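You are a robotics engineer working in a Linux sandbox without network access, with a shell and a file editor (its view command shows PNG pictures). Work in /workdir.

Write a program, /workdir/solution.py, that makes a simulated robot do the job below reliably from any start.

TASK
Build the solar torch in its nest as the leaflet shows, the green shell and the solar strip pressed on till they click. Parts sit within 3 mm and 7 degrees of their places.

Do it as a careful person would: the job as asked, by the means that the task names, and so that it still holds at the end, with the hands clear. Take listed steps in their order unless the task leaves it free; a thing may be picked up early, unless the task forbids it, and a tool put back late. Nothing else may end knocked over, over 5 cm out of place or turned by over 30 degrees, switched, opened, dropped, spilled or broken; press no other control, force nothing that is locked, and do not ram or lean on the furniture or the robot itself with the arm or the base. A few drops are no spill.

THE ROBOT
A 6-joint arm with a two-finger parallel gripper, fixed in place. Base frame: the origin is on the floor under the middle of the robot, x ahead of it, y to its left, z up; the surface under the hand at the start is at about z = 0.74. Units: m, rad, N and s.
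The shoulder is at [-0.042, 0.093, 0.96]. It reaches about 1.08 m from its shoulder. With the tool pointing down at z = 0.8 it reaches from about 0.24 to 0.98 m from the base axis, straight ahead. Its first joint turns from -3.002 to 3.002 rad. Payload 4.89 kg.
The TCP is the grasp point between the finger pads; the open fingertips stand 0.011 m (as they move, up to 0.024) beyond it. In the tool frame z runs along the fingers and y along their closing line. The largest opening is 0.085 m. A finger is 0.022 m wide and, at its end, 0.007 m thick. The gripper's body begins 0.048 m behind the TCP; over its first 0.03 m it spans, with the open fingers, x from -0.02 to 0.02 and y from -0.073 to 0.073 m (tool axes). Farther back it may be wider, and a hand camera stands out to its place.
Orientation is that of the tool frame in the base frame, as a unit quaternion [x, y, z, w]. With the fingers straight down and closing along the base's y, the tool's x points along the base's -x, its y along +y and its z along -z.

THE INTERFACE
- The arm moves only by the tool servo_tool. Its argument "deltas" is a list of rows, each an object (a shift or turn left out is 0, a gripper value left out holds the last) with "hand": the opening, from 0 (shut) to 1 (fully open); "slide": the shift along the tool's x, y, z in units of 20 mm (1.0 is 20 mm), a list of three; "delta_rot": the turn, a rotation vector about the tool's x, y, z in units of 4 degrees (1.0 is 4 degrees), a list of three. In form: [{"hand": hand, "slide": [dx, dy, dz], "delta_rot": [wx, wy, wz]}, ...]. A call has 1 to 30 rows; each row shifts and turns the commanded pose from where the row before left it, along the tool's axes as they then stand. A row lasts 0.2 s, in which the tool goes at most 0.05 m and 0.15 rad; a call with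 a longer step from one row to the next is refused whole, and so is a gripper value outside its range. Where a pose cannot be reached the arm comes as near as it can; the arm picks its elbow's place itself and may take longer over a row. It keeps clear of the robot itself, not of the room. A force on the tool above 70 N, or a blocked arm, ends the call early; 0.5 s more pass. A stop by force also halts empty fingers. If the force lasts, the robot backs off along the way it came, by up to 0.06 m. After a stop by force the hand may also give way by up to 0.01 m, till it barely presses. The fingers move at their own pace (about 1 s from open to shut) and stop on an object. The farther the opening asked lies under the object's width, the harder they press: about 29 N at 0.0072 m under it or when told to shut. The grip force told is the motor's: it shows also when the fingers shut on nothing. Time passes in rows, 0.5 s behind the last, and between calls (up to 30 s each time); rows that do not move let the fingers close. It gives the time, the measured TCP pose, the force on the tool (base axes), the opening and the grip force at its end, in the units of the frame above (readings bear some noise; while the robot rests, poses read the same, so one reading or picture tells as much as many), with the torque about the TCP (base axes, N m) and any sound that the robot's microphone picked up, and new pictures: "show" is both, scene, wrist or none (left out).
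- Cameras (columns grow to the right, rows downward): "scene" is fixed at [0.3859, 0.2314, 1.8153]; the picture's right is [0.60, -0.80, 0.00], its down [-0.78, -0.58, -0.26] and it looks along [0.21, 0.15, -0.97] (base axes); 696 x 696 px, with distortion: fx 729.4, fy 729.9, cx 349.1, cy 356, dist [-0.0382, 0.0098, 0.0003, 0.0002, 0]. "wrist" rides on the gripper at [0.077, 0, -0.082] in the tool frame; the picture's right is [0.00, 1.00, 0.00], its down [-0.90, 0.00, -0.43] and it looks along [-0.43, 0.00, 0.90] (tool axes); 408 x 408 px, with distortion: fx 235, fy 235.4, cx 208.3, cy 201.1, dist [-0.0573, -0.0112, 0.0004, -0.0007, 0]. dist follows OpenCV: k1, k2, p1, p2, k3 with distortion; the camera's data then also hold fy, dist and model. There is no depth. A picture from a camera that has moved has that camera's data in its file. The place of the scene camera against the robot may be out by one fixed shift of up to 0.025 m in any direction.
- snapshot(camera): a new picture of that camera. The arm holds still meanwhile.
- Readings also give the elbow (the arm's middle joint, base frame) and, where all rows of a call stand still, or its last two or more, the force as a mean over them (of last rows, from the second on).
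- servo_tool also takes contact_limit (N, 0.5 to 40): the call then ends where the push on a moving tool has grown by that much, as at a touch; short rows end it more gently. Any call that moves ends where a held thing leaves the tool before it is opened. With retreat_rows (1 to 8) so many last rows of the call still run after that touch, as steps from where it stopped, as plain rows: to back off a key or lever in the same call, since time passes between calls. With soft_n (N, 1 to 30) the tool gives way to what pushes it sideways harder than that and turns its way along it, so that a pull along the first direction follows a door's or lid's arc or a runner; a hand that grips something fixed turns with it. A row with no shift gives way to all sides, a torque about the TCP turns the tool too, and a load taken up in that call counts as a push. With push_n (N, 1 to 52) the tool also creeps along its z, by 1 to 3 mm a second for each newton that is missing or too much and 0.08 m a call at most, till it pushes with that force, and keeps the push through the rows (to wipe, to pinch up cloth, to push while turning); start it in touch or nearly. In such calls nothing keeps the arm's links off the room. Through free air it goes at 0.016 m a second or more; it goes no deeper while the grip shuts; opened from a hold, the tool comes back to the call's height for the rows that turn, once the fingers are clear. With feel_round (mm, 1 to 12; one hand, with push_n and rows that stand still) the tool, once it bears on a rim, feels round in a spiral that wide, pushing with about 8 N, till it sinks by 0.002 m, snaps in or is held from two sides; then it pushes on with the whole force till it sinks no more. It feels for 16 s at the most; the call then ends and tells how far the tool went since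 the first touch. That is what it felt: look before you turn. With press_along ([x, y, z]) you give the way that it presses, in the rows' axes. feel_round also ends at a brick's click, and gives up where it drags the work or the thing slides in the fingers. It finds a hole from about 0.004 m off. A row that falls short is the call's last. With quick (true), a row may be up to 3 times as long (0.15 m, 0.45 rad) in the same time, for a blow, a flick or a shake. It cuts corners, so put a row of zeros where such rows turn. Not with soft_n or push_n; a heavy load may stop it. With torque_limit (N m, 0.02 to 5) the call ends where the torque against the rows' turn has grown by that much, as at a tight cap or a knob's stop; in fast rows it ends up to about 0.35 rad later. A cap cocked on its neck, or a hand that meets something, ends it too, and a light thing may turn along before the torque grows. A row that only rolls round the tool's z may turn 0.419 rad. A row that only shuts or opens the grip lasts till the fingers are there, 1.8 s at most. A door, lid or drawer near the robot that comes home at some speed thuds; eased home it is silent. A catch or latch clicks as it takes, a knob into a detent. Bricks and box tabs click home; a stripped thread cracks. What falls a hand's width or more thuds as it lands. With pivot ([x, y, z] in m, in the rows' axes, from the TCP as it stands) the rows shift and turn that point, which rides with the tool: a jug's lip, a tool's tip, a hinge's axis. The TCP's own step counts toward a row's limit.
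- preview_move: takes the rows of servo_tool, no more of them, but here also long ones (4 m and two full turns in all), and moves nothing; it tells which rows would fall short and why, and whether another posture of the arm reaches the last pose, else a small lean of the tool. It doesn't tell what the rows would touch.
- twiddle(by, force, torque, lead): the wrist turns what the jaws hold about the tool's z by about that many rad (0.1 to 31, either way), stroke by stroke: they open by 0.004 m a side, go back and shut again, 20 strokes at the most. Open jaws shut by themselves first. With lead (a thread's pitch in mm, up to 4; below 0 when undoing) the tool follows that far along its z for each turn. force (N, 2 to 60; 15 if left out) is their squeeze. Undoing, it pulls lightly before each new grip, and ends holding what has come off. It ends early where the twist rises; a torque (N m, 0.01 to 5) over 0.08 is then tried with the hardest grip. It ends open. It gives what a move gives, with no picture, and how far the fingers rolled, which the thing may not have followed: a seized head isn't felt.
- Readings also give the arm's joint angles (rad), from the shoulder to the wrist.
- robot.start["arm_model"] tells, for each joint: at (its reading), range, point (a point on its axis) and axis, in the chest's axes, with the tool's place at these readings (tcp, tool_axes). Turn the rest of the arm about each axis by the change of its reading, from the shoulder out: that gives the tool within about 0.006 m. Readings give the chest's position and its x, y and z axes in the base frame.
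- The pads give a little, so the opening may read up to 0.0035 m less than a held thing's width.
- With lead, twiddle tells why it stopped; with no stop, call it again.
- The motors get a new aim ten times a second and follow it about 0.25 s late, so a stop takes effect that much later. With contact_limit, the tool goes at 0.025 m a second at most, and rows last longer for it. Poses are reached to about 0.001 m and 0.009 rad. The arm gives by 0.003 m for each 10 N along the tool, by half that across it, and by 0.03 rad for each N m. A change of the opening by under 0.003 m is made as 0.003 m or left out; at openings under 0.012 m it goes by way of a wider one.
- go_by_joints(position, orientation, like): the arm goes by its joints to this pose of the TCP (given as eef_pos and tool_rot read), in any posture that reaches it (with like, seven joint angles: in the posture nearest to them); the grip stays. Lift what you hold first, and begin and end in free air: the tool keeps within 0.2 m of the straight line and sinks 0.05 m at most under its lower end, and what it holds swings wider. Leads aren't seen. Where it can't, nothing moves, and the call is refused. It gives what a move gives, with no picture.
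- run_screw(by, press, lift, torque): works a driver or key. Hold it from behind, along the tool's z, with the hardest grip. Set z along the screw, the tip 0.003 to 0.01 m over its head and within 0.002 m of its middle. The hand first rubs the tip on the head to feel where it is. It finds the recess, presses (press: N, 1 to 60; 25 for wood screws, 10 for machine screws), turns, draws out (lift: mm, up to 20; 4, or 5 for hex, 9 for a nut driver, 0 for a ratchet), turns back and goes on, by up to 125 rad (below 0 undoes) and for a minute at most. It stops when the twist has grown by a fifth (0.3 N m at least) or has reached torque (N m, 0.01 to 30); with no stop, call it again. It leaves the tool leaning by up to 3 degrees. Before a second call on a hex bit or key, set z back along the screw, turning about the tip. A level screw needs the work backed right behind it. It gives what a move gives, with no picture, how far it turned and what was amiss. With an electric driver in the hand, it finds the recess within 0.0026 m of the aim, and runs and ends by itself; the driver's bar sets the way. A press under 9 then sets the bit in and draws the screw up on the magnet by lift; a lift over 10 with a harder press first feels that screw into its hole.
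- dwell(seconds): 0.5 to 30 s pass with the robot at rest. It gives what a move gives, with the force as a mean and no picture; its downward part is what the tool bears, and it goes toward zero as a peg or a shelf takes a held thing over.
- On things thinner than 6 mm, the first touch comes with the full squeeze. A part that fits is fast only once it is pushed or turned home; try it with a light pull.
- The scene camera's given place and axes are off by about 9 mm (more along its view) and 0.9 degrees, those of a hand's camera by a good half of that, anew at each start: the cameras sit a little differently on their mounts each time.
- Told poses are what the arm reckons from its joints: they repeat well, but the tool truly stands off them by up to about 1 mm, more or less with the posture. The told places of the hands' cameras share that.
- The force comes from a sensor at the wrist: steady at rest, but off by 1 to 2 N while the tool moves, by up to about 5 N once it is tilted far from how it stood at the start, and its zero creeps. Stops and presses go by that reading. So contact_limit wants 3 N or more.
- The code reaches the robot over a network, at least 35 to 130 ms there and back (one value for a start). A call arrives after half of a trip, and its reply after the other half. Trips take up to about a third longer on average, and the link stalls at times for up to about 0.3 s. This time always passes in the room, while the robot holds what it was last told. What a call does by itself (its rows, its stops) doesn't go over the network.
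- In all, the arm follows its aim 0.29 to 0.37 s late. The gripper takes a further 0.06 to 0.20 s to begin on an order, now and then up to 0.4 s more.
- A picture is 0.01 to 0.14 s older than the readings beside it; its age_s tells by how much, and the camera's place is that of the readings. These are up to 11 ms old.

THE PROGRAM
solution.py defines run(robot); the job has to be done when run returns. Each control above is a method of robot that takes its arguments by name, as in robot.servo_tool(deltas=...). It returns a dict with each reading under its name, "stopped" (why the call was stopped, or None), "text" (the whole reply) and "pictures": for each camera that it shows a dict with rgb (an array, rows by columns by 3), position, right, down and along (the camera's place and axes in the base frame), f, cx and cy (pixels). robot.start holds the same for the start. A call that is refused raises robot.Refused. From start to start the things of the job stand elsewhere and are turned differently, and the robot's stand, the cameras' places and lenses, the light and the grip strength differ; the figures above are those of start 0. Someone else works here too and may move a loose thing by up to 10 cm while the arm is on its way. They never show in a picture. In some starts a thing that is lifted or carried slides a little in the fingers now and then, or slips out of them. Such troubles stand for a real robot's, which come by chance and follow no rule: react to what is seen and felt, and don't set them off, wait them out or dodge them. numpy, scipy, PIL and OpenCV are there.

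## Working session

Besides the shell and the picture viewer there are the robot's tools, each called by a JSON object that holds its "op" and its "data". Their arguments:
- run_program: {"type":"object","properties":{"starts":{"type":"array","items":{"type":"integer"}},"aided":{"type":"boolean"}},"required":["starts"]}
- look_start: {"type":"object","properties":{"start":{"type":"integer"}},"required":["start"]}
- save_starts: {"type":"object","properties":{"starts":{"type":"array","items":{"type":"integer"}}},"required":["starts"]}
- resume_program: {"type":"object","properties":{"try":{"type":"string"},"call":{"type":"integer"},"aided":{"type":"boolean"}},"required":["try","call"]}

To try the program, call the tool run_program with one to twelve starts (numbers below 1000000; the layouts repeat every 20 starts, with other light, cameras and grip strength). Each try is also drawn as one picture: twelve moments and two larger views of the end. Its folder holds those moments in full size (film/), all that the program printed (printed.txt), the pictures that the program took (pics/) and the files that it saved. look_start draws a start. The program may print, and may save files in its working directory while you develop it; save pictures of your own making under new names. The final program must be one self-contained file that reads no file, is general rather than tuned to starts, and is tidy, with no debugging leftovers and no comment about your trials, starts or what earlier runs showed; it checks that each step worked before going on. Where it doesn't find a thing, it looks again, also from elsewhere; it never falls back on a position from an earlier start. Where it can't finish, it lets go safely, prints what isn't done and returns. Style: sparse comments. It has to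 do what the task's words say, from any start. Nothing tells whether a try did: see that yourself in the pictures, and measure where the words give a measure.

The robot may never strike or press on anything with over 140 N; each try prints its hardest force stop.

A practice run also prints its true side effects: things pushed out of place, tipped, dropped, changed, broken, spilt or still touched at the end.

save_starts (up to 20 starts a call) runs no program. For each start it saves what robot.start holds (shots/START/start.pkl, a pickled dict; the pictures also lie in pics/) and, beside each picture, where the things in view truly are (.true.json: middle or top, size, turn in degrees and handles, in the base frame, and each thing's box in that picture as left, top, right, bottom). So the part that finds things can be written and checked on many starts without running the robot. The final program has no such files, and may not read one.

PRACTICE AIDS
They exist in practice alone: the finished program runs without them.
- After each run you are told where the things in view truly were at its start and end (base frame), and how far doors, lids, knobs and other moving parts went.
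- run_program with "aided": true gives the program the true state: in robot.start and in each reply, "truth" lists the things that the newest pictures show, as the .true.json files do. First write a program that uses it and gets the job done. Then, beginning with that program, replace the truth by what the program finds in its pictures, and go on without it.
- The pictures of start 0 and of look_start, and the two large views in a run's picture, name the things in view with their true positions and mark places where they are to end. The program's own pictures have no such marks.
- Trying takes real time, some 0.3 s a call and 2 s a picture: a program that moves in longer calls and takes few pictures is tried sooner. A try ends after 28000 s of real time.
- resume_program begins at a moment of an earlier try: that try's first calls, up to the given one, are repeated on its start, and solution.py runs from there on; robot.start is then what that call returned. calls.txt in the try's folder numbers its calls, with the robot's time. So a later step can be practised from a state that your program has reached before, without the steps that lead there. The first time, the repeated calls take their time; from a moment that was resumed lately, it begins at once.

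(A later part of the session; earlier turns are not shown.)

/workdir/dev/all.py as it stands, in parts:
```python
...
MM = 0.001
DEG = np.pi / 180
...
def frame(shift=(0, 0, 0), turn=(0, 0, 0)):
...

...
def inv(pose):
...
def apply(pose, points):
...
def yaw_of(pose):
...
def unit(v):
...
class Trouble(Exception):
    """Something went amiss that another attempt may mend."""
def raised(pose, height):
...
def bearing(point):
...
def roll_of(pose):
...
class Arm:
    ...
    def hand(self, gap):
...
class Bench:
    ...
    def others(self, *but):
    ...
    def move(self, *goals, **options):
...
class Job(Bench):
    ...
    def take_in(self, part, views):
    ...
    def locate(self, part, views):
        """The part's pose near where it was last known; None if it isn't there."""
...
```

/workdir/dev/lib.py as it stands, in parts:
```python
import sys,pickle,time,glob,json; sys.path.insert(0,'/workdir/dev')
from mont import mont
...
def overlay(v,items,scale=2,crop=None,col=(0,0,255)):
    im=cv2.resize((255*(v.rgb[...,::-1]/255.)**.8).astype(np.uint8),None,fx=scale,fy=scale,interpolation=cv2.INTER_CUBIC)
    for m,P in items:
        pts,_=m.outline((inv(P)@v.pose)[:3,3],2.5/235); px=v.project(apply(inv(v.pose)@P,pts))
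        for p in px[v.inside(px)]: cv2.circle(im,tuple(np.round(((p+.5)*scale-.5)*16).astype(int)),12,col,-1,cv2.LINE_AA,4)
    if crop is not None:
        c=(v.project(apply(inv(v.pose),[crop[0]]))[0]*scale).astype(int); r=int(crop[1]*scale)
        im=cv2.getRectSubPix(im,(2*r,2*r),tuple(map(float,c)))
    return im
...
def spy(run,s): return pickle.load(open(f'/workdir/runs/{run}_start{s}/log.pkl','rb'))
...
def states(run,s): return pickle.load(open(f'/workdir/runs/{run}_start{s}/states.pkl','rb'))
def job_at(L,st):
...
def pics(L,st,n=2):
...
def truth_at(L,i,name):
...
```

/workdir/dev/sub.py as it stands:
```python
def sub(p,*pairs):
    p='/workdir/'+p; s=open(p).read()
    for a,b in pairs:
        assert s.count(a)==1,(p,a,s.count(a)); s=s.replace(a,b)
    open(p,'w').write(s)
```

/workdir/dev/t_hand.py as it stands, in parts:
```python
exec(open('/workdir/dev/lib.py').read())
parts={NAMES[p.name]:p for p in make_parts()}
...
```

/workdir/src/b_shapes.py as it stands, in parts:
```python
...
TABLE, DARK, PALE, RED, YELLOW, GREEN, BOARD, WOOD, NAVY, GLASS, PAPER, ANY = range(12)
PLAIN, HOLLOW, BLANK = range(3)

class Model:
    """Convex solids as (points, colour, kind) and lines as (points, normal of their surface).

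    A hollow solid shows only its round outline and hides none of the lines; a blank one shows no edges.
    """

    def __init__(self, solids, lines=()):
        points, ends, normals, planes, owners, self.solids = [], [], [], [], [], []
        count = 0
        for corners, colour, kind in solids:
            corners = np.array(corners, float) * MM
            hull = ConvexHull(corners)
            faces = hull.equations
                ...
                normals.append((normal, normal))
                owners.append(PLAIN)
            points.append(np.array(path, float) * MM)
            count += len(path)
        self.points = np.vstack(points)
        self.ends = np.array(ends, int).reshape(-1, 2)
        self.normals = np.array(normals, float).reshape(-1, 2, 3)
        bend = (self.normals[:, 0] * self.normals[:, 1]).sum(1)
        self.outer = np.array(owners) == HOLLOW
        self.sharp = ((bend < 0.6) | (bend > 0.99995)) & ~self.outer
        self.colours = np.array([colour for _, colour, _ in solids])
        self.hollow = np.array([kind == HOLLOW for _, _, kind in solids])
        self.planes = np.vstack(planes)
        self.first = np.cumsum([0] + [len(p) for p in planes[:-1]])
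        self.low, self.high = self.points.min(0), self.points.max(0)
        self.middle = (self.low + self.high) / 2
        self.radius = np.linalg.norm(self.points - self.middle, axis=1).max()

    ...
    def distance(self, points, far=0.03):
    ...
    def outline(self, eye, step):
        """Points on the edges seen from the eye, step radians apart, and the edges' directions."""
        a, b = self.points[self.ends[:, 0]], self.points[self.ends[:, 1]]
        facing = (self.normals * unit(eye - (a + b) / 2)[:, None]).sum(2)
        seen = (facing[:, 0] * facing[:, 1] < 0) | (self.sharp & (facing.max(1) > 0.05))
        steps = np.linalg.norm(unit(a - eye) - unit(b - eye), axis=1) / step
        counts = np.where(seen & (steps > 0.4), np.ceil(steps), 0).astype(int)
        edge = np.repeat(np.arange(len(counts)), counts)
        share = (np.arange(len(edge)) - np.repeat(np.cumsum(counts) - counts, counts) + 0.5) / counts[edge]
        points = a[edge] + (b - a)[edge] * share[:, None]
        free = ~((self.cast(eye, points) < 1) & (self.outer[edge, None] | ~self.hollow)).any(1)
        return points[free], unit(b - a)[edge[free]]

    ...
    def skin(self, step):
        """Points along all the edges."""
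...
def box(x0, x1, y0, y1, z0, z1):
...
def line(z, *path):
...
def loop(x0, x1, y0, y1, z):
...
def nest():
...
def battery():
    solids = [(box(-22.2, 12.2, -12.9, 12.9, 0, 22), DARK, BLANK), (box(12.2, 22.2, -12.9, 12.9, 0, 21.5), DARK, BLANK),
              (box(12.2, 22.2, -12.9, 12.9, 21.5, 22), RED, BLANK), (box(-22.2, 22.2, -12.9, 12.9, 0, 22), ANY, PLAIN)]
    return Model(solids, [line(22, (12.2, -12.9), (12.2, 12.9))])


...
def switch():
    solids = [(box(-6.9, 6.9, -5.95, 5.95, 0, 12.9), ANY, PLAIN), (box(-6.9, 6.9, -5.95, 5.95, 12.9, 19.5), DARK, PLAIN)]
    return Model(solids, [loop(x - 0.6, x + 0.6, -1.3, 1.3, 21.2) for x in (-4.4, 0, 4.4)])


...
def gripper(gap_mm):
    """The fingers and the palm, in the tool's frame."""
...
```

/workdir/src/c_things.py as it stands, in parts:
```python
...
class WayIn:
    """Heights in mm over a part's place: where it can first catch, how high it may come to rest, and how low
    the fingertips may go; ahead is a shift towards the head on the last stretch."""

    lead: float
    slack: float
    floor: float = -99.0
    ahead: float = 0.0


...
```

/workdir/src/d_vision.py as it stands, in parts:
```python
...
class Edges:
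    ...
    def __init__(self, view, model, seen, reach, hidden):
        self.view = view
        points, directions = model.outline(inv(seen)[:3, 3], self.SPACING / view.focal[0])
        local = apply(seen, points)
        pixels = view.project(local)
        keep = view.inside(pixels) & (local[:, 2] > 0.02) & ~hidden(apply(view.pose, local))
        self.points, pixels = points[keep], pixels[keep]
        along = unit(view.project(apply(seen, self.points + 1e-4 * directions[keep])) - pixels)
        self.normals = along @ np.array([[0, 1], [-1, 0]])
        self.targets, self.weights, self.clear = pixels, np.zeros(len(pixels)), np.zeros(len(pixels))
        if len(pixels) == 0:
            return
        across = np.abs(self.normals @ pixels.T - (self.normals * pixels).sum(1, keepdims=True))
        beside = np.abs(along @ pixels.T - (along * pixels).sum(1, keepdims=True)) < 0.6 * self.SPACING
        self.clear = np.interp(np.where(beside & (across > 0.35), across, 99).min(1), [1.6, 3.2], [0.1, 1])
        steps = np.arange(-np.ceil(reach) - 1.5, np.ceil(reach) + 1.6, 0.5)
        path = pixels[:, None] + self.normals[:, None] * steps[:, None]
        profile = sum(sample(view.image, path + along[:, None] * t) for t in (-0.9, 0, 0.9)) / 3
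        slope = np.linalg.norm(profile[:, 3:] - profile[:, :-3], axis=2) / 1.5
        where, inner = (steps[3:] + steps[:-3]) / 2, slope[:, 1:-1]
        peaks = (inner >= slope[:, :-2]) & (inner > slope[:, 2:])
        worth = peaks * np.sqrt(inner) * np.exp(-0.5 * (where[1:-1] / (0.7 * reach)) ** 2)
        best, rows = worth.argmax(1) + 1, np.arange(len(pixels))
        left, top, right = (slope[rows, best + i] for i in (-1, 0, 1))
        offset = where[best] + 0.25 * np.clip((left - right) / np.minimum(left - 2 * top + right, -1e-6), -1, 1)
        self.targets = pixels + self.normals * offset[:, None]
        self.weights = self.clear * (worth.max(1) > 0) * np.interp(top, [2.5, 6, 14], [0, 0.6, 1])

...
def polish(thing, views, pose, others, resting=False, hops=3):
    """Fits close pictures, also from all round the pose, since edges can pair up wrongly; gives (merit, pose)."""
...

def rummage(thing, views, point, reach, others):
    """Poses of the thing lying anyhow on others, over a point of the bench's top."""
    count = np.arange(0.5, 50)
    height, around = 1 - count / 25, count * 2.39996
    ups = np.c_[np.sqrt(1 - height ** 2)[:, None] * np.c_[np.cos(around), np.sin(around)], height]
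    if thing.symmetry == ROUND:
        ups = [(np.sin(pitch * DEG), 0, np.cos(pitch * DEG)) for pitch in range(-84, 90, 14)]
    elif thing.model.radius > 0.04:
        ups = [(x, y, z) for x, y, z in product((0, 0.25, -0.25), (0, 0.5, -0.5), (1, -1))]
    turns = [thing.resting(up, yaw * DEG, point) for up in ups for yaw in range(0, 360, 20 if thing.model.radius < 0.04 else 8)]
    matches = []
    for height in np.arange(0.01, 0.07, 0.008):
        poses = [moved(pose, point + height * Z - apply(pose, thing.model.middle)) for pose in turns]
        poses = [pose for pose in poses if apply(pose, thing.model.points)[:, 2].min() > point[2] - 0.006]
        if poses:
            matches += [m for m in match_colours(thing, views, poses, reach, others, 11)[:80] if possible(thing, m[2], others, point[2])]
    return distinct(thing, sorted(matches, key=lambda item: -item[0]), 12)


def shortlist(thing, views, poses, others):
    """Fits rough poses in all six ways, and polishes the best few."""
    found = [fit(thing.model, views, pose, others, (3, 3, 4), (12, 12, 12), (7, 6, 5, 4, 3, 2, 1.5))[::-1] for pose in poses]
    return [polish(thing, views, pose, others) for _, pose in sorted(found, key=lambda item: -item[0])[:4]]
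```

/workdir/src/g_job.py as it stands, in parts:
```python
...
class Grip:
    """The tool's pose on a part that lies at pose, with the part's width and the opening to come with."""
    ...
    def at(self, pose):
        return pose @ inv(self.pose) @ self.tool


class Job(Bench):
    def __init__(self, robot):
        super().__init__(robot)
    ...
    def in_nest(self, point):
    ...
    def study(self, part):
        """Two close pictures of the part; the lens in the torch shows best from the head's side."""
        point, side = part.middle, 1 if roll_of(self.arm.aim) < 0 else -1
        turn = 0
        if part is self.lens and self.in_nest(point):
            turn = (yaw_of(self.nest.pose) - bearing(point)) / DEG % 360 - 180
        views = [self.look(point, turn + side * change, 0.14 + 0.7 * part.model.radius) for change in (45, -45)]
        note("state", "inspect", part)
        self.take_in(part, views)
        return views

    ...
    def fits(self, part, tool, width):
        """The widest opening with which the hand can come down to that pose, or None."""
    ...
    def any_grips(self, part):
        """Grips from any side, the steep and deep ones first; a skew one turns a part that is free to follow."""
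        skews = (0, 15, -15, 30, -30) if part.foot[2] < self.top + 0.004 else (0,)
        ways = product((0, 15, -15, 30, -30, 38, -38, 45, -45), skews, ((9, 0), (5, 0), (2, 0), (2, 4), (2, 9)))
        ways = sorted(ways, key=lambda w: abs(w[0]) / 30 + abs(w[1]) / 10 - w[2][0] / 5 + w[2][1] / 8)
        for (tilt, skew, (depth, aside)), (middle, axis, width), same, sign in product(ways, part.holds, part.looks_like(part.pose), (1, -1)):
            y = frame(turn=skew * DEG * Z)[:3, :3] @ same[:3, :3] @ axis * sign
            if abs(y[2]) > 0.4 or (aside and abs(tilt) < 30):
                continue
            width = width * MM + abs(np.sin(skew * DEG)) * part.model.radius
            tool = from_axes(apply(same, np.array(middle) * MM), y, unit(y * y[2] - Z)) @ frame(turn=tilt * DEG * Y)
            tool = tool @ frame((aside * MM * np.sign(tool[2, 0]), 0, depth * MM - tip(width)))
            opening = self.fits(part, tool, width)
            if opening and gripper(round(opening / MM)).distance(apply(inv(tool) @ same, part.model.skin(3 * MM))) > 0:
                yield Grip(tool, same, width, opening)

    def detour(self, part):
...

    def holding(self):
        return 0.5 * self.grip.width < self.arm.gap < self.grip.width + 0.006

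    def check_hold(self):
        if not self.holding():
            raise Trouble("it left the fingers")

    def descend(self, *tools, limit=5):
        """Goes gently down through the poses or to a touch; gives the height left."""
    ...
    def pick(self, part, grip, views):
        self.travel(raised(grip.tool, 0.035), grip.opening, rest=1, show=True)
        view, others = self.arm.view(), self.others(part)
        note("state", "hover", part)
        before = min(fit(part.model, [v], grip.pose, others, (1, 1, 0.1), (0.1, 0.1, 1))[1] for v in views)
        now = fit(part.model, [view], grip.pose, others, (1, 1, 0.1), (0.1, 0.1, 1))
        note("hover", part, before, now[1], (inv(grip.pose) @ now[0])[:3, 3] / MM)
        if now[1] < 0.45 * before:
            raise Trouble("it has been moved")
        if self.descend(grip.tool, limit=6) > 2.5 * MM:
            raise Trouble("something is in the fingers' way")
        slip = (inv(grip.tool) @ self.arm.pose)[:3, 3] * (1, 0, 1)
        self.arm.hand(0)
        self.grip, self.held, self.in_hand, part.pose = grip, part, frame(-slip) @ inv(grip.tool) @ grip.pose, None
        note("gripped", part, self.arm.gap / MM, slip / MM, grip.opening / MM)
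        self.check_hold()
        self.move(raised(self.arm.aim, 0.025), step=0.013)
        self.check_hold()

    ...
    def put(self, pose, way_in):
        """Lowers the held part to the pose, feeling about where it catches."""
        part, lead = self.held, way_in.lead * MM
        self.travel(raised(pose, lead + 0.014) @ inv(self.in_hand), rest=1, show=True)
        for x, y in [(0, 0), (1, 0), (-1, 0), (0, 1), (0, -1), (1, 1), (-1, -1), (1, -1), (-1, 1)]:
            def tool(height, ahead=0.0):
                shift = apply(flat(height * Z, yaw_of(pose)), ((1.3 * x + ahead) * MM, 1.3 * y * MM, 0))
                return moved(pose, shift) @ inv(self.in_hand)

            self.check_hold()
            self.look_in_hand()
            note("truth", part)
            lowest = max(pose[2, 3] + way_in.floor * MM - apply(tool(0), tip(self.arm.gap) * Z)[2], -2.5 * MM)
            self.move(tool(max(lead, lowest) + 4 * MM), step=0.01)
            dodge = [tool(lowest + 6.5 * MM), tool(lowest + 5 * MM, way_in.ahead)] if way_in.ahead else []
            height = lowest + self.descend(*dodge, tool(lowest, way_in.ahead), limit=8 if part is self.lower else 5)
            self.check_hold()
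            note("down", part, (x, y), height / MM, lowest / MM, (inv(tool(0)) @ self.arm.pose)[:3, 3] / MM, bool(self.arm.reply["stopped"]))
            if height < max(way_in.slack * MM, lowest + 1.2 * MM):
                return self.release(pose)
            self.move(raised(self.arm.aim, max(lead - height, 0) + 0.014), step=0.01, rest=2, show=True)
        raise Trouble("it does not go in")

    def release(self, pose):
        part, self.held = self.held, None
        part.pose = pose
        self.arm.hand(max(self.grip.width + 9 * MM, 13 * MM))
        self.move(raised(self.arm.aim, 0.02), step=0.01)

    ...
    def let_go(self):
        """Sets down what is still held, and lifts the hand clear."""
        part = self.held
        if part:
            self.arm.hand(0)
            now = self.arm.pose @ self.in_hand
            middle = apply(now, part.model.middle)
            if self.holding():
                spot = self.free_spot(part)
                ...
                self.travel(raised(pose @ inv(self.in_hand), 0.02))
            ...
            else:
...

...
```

View /tmp/o.png

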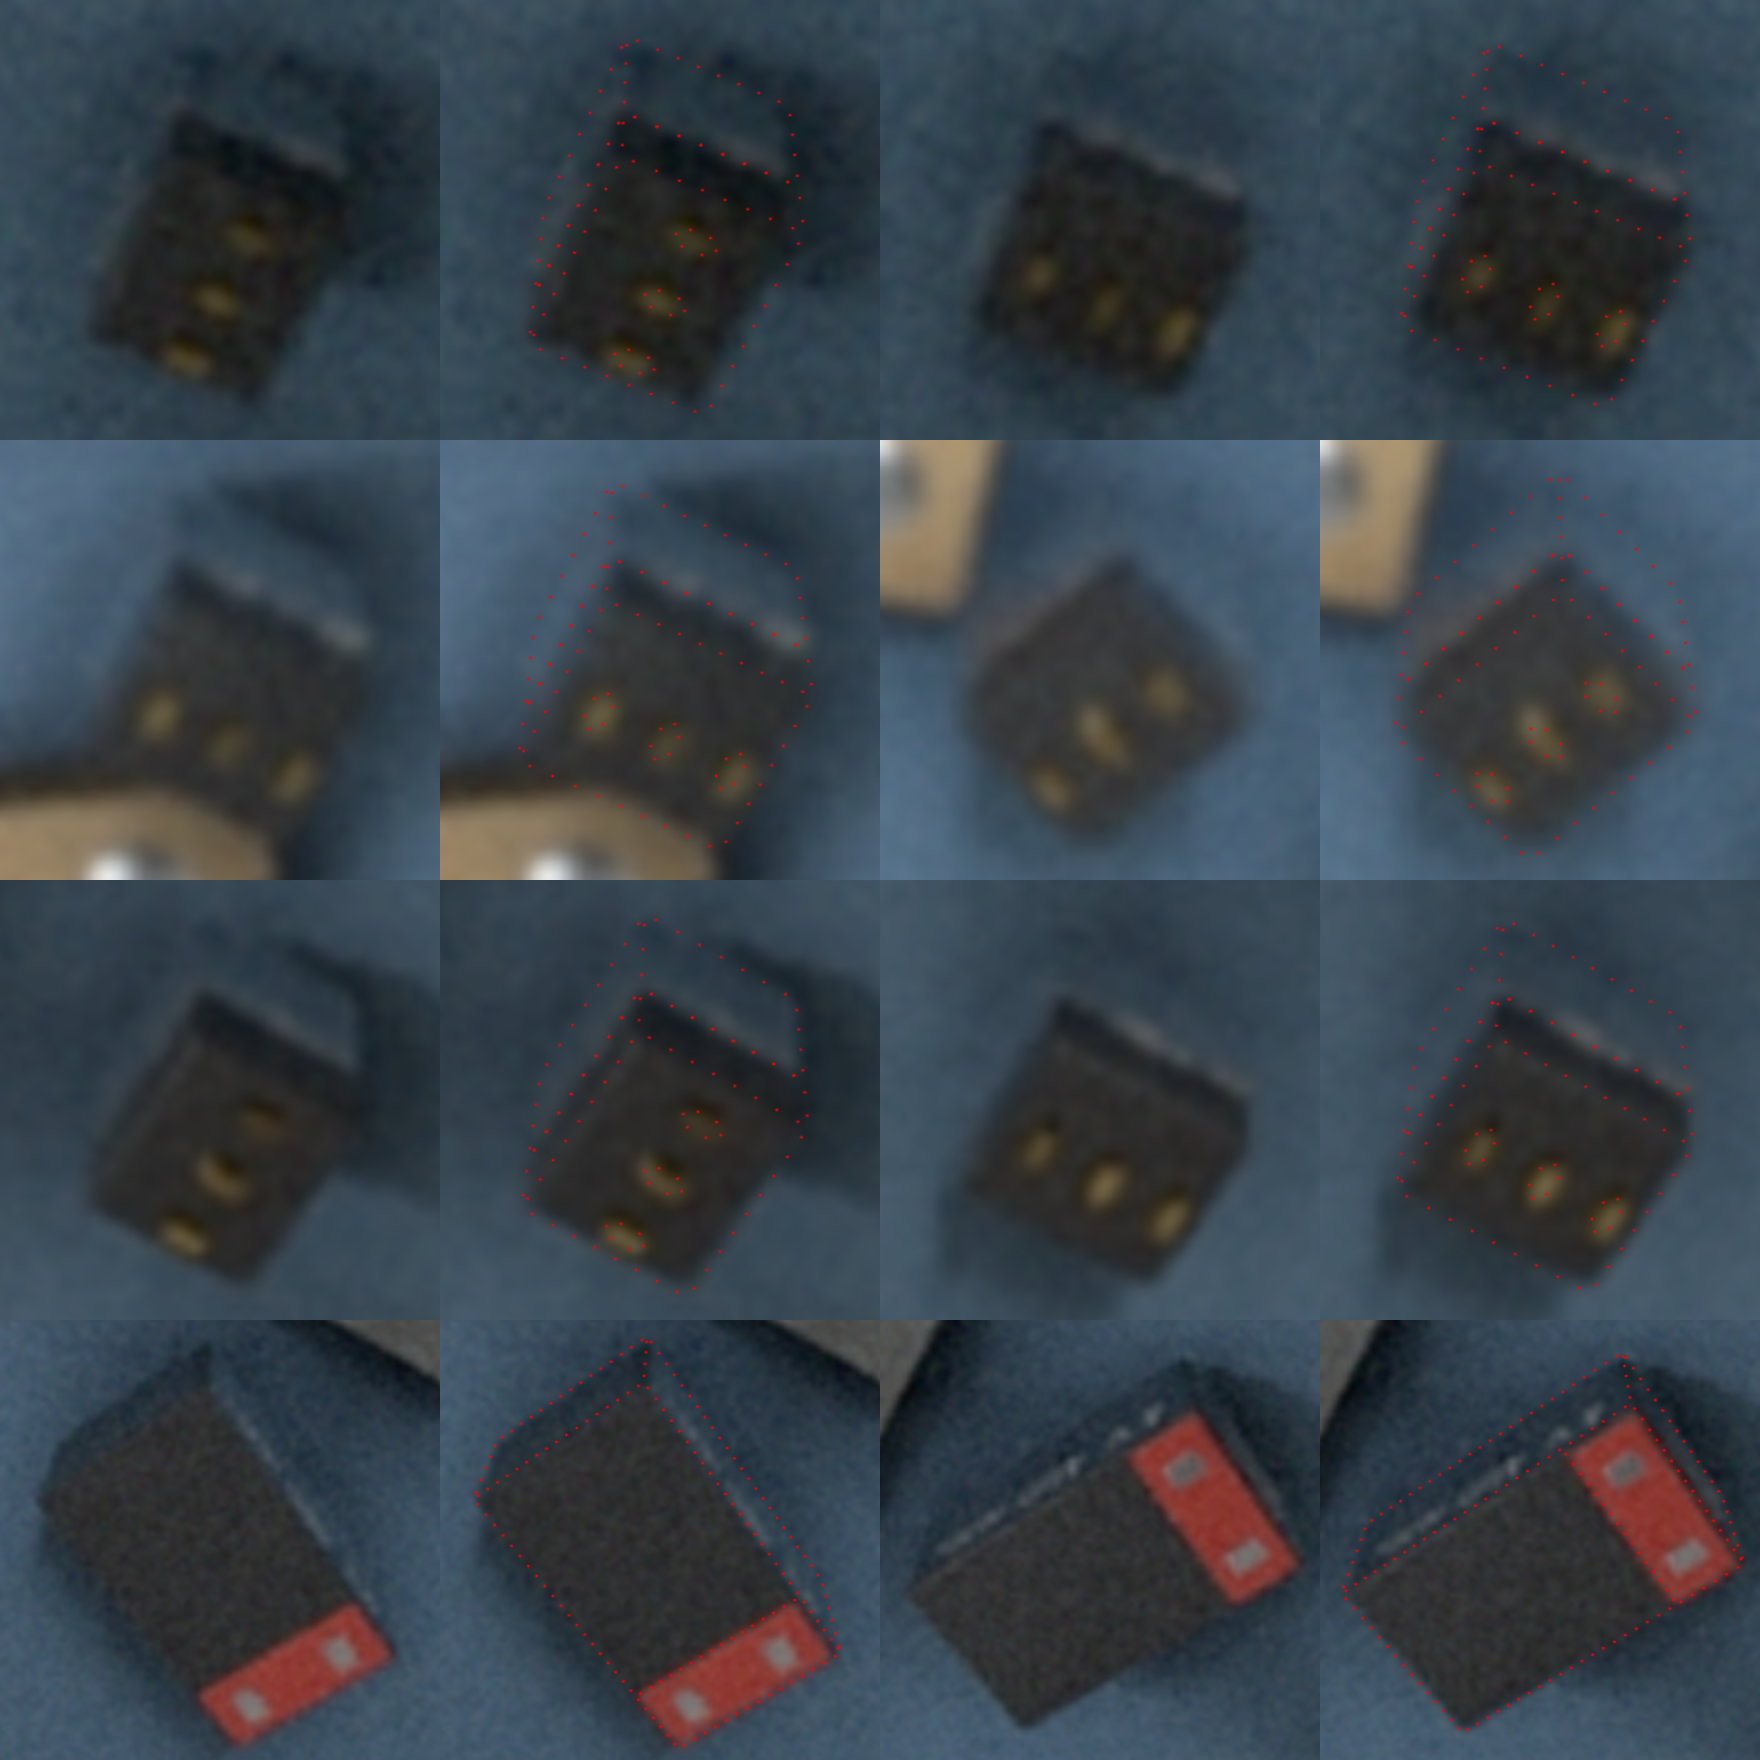

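```bash
cd /workdir; cat > /tmp/e.py <<'EOF'
import sys; sys.path.insert(0,'/workdir/dev')
from sub import sub
sub('src/b_shapes.py',
('PLAIN, HOLLOW, BLANK = range(3)','PLAIN, HOLLOW, BLANK, SHINY = range(4)'),
('''    A hollow solid shows only its round outline and hides none of the lines; a blank one shows no edges.
''','''    A hollow solid shows only its round outline and hides none of the lines; a blank one shows no edges;
    a shiny one mirrors the bench, so its edges count less.
'''),
('''        self.outer = np.array(owners) == HOLLOW
''','''        self.outer, self.worth = np.array(owners) == HOLLOW, np.where(np.array(owners) == SHINY, 0.3, 1)
'''),
('''and the edges' directions."""''','''with the edges' directions and worth."""'''),
('return points[free], unit(b - a)[edge[free]]','return points[free], unit(b - a)[edge[free]], self.worth[edge[free]]'),
('(box(-22.2, 22.2, -12.9, 12.9, 0, 22), ANY, PLAIN)]','(box(-22.2, 22.2, -12.9, 12.9, 0, 22), ANY, SHINY)]'),
('[line(22, (12.2, -12.9), (12.2, 12.9))]','[line(22, (12.2, -12.9), (12.2, 12.9)), loop(-22.2, 22.2, -12.9, 12.9, 22)]'),
('(box(-6.9, 6.9, -5.95, 5.95, 0, 12.9), ANY, PLAIN)','(box(-6.9, 6.9, -5.95, 5.95, 0, 12.9), ANY, SHINY)'))
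sub('src/d_vision.py',
('points, directions = model.outline(','points, directions, worth = model.outline('),
('self.clear = np.interp(np.where(','self.clear = worth[keep] * np.interp(np.where('),
('        worth = peaks * np.sqrt(inner)','        appeal = peaks * np.sqrt(inner)'),
('best, rows = worth.argmax(1) + 1, np.arange(len(pixels))','peak, rows = appeal.argmax(1) + 1, np.arange(len(pixels))'),
('(slope[rows, best + i] for','(slope[rows, peak + i] for'),
('offset = where[best] +','offset = where[peak] +'),
('(worth.max(1) > 0)','(appeal.max(1) > 0)'),
('''def rummage(''','''def propped(thing, pose, others):
    points = apply(pose, thing.model.skin(thing.model.radius / 10))
    return any(other.model.distance(apply(inv(other.pose), points)) < 3 * MM for other in others)


def rummage('''),
('''    return [polish(thing, views, pose, others) for _, pose in sorted(found, key=lambda item: -item[0])[:4]]
''','''    found = [polish(thing, views, pose, others) for _, pose in sorted(found, key=lambda item: -item[0])[:4]]
    return [(merit - 0.06, pose, *more) for merit, pose, *more in found if propped(thing, pose, others)]
'''),
('''"""Fits rough poses in all six ways, and polishes the best few."""''','''"""Fits rough poses in all six ways and polishes the best few; their merit is cut for that freedom."""'''))
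sub('dev/lib.py',('pts,_=m.outline(','pts,*_=m.outline('))
sub('src/g_job.py',
('''        point, side = part.middle, 1 if roll_of(self.arm.aim) < 0 else -1
        turn = 0
        if part is self.lens and self.in_nest(point):
            turn = (yaw_of(self.nest.pose) - bearing(point)) / DEG % 360 - 180
''','''        point, side = part.middle, 1 if roll_of(self.arm.aim) < 0 else -1
        turn = (0, 25, -25, 70, -70)[len(part.refuted) % 5]
        if part is self.lens and self.in_nest(point):
            turn = 0.3 * turn + (yaw_of(self.nest.pose) - bearing(point)) / DEG % 360 - 180
'''),
('''            opening = self.fits(part, tool, width)
            if opening and gripper(round(opening / MM)).distance(apply(inv(tool) @ same, part.model.skin(3 * MM))) > 0:
                yield Grip(tool, same, width, opening)
''','''            points = apply(inv(tool) @ same, part.model.skin(3 * MM))
            opening = gripper(round(width / MM) + 4).distance(points) > 0 and self.fits(part, tool, width)
            if opening and gripper(round(opening / MM)).distance(points) > 0:
                yield Grip(tool, same, width, opening)
'''),
('''        self.arm.hand(0)
        self.grip, self.held''','''        self.arm.hand(0)
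        if not grip.suits(self.arm.gap):
            self.arm.hand(grip.opening)
            raise Trouble("the fingers did not close on it")
        self.grip, self.held'''),
('''        self.check_hold()
        self.move(raised(self.arm.aim, 0.025), step=0.013)
''','''        self.move(raised(self.arm.aim, 0.025), step=0.013)
'''),
('''    def holding(self):
        return 0.5 * self.grip.width < self.arm.gap < self.grip.width + 0.006

''',''),
('        if not self.holding():','        if not self.grip.suits(self.arm.gap):'),
('            if self.holding():','            if self.arm.gap > 1.2 * MM:'),
('''        return pose @ inv(self.pose) @ self.tool
''','''        return pose @ inv(self.pose) @ self.tool

    def suits(self, gap):
        return 0.5 * self.width < gap < self.width + 6 * MM
'''),
('''                self.check_hold()
                self.release(pose)
''','''                self.release(pose)
'''),
('self.arm.hand(max(self.grip.width + 9 * MM, 13 * MM))','self.arm.hand(max(self.grip.width, self.arm.gap, 4 * MM) + 9 * MM)'),
('''            dodge = [tool(lowest + 6.5 * MM), tool(lowest + 5 * MM, way_in.ahead)] if way_in.ahead else []
            height = lowest + self.descend(*dodge, tool(lowest, way_in.ahead), limit=8 if part is self.lower else 5)
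''','''            bend = [tool(lowest + h * MM, a * way_in.ahead) for h, a in ((6.5, 0), (5, 1), (1, 1)) if way_in.ahead]
            height = lowest + self.descend(*bend, tool(lowest), limit=8 if part is self.lower else 5)
'''))
sub('src/c_things.py',('ahead is a shift towards the head on the last stretch.','ahead is how far it swerves towards the head just before the end.'))
EOF
python3 /tmp/e.py; (python3 dev/t_loc.py all 017/26 017/28 016/14 011/4 016/18 | grep -E "switch|batt|BAD" > /tmp/l1.txt 2>&1 &  python3 dev/t_loc.py all 017/20 017/24 017/32 015/8 016/13 | grep -E "switch|batt|BAD" > /tmp/l2.txt 2>&1; wait); cat /tmp/l1.txt /tmp/l2.txt | cut -c1-130
```

```text
017/26 44 battery ok  [ 0.32  0.31 -0.03] -1 0 0.65/0.60 0.57/0.48 0.25/0.50 1s
017/26 57 battery ok  [-0.07  0.23  0.54] 0 1 0.48/0.58 0.61/0.55 0.60/0.55 1s
017/26 59 circuit BAD  [ 0.14 -0.22 -0.16] -179 0 0.45/0.54 0.50/0.50 0.34/0.46 2s
017/26 68 circuit BAD  [ 0.24 -0.77 -0.18] 180 0 0.47/0.56 0.51/0.51 0.38/0.46 2s
017/26 78 circuit BAD  [ 0.34 -1.25 -0.13] -180 0 0.39/0.55 0.41/0.51 0.32/0.47 3s
017/26 117 switch ok  [ 0.02 -1.01  1.11] 0 0 0.46/0.48 0.40/0.45 0.29/0.45 9s
017/26 159 switch ok  [-0.1  -0.36  0.92] 2 0 0.51/0.49 0.38/0.46 0.37/0.48 2s
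017/26 172 switch ok  [0.06 0.61 1.05] -1 0 0.56/0.30 0.56/0.30 0.55/0.29 2s
017/28 43 battery ok  [-0.45 -0.01 -0.46] 1 0 0.51/0.53 0.44/0.46 0.44/0.46 1s
017/28 56 battery ok  [ 0.41  0.11 -0.59] -0 0 0.64/0.63 0.60/0.51 0.43/0.50 2s
017/28 69 battery ok  [0.02 0.22 0.13] 0 1 0.65/0.58 0.65/0.58 0.58/0.57 1s
017/28 87 switch ok  [-0.3   0.24  0.53] 2 0 0.43/0.52 0.35/0.53 0.27/0.58 0.36/0.51 0.32/0.58 9s
017/28 100 switch ok  [-0.27 -0.24 -0.22] -1 -0 0.46/0.64 0.39/0.66 0.25/0.47 1s
017/28 113 switch ok  [ 0.14 -0.48  0.37] -1 0 0.54/0.54 0.50/0.53 0.41/0.51 2s
017/28 126 switch ok  [-0.42  0.3   0.85] 1 1 0.58/0.29 0.58/0.29 0.58/0.29 2s
016/14 51 battery ok  [-0.7   0.31  0.29] -1 1 0.75/0.56 0.67/0.45 0.67/0.45 1s
016/14 65 battery ok  [-0.21  0.5   0.17] -0 1 0.63/0.61 0.57/0.48 0.57/0.48 2s
016/14 78 battery ok  [0.19 1.11 0.44] 0 2 0.68/0.56 0.68/0.56 0.69/0.54 1s
016/14 95 switch ok  [0.81 0.64 0.65] 0 0 0.55/0.53 0.40/0.50 0.20/0.53 2s
016/14 108 switch ok  [0.37 0.83 1.42] 1 1 0.61/0.29 0.61/0.29 0.60/0.29 1s
011/4 57 battery ok  [-1.12 -0.26 -0.56] 0 0 0.54/0.61 0.33/0.52 0.44/0.48 2s
011/4 71 battery ok  [ 0.82 -0.15 -0.1 ] -1 1 0.51/0.61 0.65/0.57 0.64/0.58 1s
011/4 88 switch ok far none 0.20/0.00 8s
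011/4 98 switch ok  [-0.26  0.66  0.52] -2 0 0.59/0.48 0.39/0.47 0.42/0.49 2s
011/4 111 switch ok  [ 1.16 -0.52 -0.11] -0 1 0.60/0.31 0.60/0.31 0.47/0.30 1s
011/4 179 solar s BAD  [ 1.37 -1.9   0.12] -0 0 0.71/0.58 1s
011/4 188 solar s BAD far [ 1.84 -1.51  3.29] -0 173 0.69/0.62 0.69/0.62 17s
016/18 46 battery ok  [-0.03  0.09 -0.12] 0 0 0.69/0.65 0.65/0.52 0.64/0.53 1s
016/18 59 battery ok  [0.2  1.02 1.1 ] -0 2 0.61/0.59 0.60/0.57 0.49/0.56 1s
016/18 77 switch ok  [-0.04 -0.21  1.22] -2 0 0.54/0.45 0.41/0.42 0.22/0.45 1s
016/18 90 switch ok  [0.53 0.4  1.41] -0 -1 0.64/0.28 0.64/0.28 0.65/0.28 0s
017/20 43 battery ok  [-0.23  0.88 -0.9 ] 1 1 0.56/0.65 0.48/0.52 0.49/0.52 2s
017/20 56 battery ok  [-0.77 -0.59 -0.15] -1 1 0.65/0.57 0.66/0.57 0.64/0.56 2s
017/20 73 switch ok  [-0.43 -0.17 -0.11] 0 0 0.57/0.50 0.40/0.47 0.27/0.47 2s
017/20 79 switch ok far none 0.35/0.00 0.30/0.00 10s
017/20 82 switch ok  [-0.72 -0.01  0.09] 1 0 0.56/0.50 0.40/0.46 0.27/0.51 2s
017/20 95 switch ok  [ 0.02 -0.11  0.75] 0 1 0.64/0.29 0.65/0.29 0.54/0.29 1s
017/24 56 battery ok  [ 0.4   0.04 -0.77] 1 1 0.58/0.61 0.48/0.49 0.35/0.52 2s
017/24 69 battery ok  [-0.24  1.11  0.48] 1 2 0.49/0.61 0.64/0.61 0.68/0.60 2s
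017/24 86 switch ok far none 0.37/0.00 0.30/0.00 0.20/0.00 7s
017/24 96 switch ok  [0.89 0.1  0.37] -1 0 0.63/0.49 0.63/0.49 0.42/0.46 2s
017/24 115 switch ok  [-0.62  0.85  0.38] -0 1 0.69/0.36 0.70/0.36 0.51/0.35 1s
017/24 143 lens BAD  [-0.07  0.1   0.53] -17 149 0.90/0.81 0.90/0.81 0.90/0.81 0.79/0.79 4s
017/24 177 lens BAD  [0.06 0.21 0.3 ] 83 -7 0.65/0.45 0.30/0.51 0.32/0.48 0s
017/32 52 battery ok  [-0.46  0.11 -1.18] -0 0 0.61/0.67 0.60/0.54 0.24/0.50 2s
017/32 65 battery ok  [0.03 0.48 0.07] -0 3 0.54/0.58 0.64/0.57 0.59/0.56 2s
017/32 97 switch ok  [ 0.51 -0.73 -0.28] 0 0 0.53/0.51 0.52/0.51 0.35/0.48 2s
017/32 110 switch ok  [-0.24 -0.03 -0.2 ] 0 1 0.57/0.30 0.57/0.30 0.44/0.29 1s
017/32 137 lens BAD  [0.06 0.53 0.31] 11 -15 0.77/0.76 0.16/0.55 4s
017/32 151 lens BAD  [-0.16  0.35 -0.46] -29 -6 0.57/0.43 0.28/0.48 0.27/0.44 1s
015/8 44 battery ok  [-0.3  -0.42 -0.36] 0 0 0.66/0.58 0.60/0.49 0.60/0.49 1s
015/8 47 battery ok  [-0.18 -0.45 -0.64] 0 0 0.65/0.58 0.62/0.49 0.62/0.49 1s
015/8 50 battery ok  [ 0.18  0.08 -1.09] 0 0 0.67/0.59 0.63/0.49 0.63/0.49 2s
015/8 53 battery ok  [-0.39 -0.39 -0.4 ] -0 0 0.67/0.58 0.61/0.49 0.61/0.49 2s
015/8 56 battery ok  [-0.13 -0.39 -0.71] 1 0 0.67/0.59 0.62/0.49 0.62/0.49 1s
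015/8 59 battery ok  [-0.81 -0.64  0.  ] 0 0 0.63/0.58 0.56/0.49 0.56/0.49 1s
015/8 72 battery ok  [-0.45  0.35 -0.11] -1 0 0.67/0.62 0.41/0.50 0.41/0.50 2s
015/8 85 battery ok  [-0.3   0.28 -0.37] 0 1 0.59/0.59 0.60/0.59 0.60/0.59 2s
015/8 103 switch ok  [-0.37  0.15  0.58] 1 0 0.56/0.55 0.23/0.58 0.40/0.53 2s
015/8 116 switch ok  [-0.04  0.46  0.4 ] 1 2 0.64/0.30 0.63/0.30 0.62/0.29 1s
016/13 44 battery ok  [ 0.06  0.31 -0.89] 0 0 0.65/0.60 0.50/0.48 0.50/0.48 1s
016/13 57 battery ok  [0.19 0.49 0.37] -1 4 0.60/0.57 0.60/0.56 0.44/0.56 1s
016/13 74 switch ok  [0.28 0.35 0.32] 0 0 0.57/0.47 0.39/0.42 0.30/0.44 1s
016/13 87 switch ok  [-0.27  0.63  0.48] 0 -1 0.44/0.27 0.59/0.28 0.59/0.28 1s
```

```bash
cd /workdir; cat > /tmp/a.py <<'EOF'
import sys; sys.path.insert(0,'/workdir/dev')
import lib; from lib import *
ims=[]
for spec,name,k0 in (('017/26','circuit board',0),('017/28','circuit board',0),('017/32','circuit board',1)):
    run,s=spec.split('/'); L=spy(run,s)
    st=[x for x in states(run,s) if x['part']==name and x['tag']=='inspect'][k0]
    j=job_at(L,st); p=j.by[name]; vs=pics(L,st); oth=j.others(p); j.take_in(p,vs); P=j.locate(p,vs); t=truth_at(L,st['at'],name)
    if abs((yaw_of(P)/DEG-t['yaw']+180)%360-180)>90: P=polish(p,vs,P@frame((0,.0017,0),np.pi*Z),oth,True)[1]
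    k=27
    for v in vs:
        ims.append(overlay(v,[],8,(apply(P,p.model.middle),k))); ims.append(overlay(v,[(p.model,P)],8,(apply(P,p.model.middle),k)))
cv2.imwrite('/tmp/o.png',np.vstack([np.hstack(ims[i:i+4]) for i in range(0,12,4)]))
EOF
python3 /tmp/a.py
```

```text
(no output)
```

View /tmp/o.png

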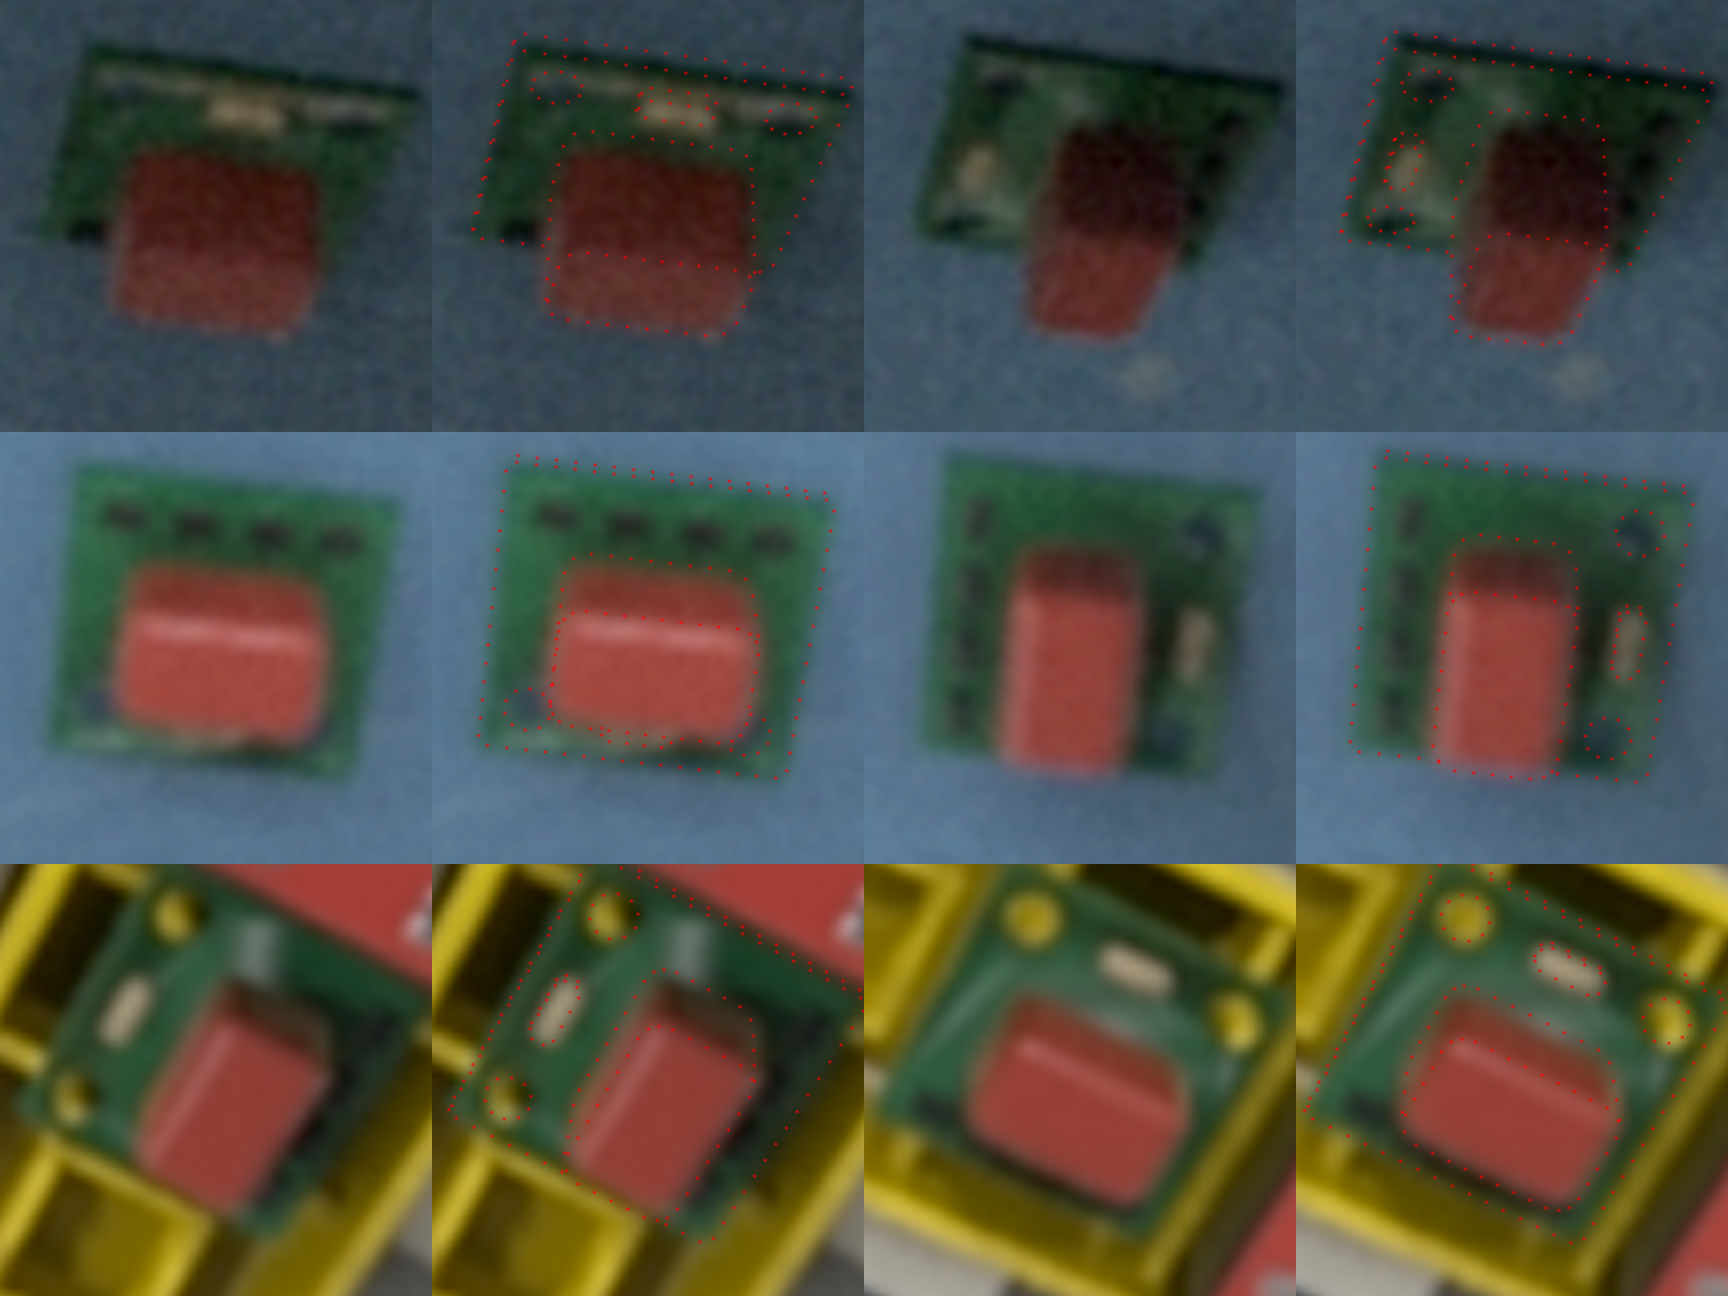

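```bash
cd /workdir; wc -l src/*.py dev/*.py; cat dev/build.sh; ls runs | tail -20
```

```text
    73 src/a_geometry.py
   261 src/b_shapes.py
   110 src/c_things.py
   394 src/d_vision.py
   136 src/e_arm.py
   180 src/f_bench.py
   402 src/g_job.py
  1556 dev/all.py
   110 dev/arm.py
    43 dev/base.py
    12 dev/cam.py
    10 dev/final.py
    45 dev/lib.py
    13 dev/mont.py
    29 dev/notes.py
     8 dev/prep10.py
    17 dev/replay.py
     8 dev/slips.py
    23 dev/spy.py
     5 dev/sub.py
    12 dev/sumup.py
     8 dev/t1.py
     7 dev/t_a.py
    13 dev/t_b.py
    10 dev/t_down.py
    21 dev/t_hand.py
    11 dev/t_lf.py
    19 dev/t_loc.py
    31 dev/t_low.py
     7 dev/t_low2.py
     9 dev/t_mid.py
    38 dev/t_nest.py
    20 dev/t_nf.py
    11 dev/t_off.py
    20 dev/t_parts.py
    15 dev/t_plan.py
     9 dev/t_rack.py
    20 dev/t_rack2.py
    24 dev/t_reg.py
    20 dev/t_seat.py
    37 dev/t_sv.py
    22 dev/t_table.py
     6 dev/t_up.py
    15 dev/t_up2.py
     9 dev/tr.py
    73 dev/tune.py
   209 dev/vis.py
    57 dev/x1.py
    70 dev/x2.py
    14 dev/x3.py
    36 dev/x4.py
    22 dev/x5.py
  4330 total
#!/bin/bash
cd /workdir; cat src/[a-z]_*.py dev/notes.py dev/spy.py > solution.py; python3 -m py_compile solution.py && python3 -m pyflakes solution.py 2>/dev/null | head
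016_start11
016_start13
016_start14
016_start15
016_start16
016_start17
016_start18
016_start19
017_start20
017_start21
017_start22
017_start23
017_start24
017_start26
017_start27
017_start28
017_start30
017_start32
017_start37
017_start38
```

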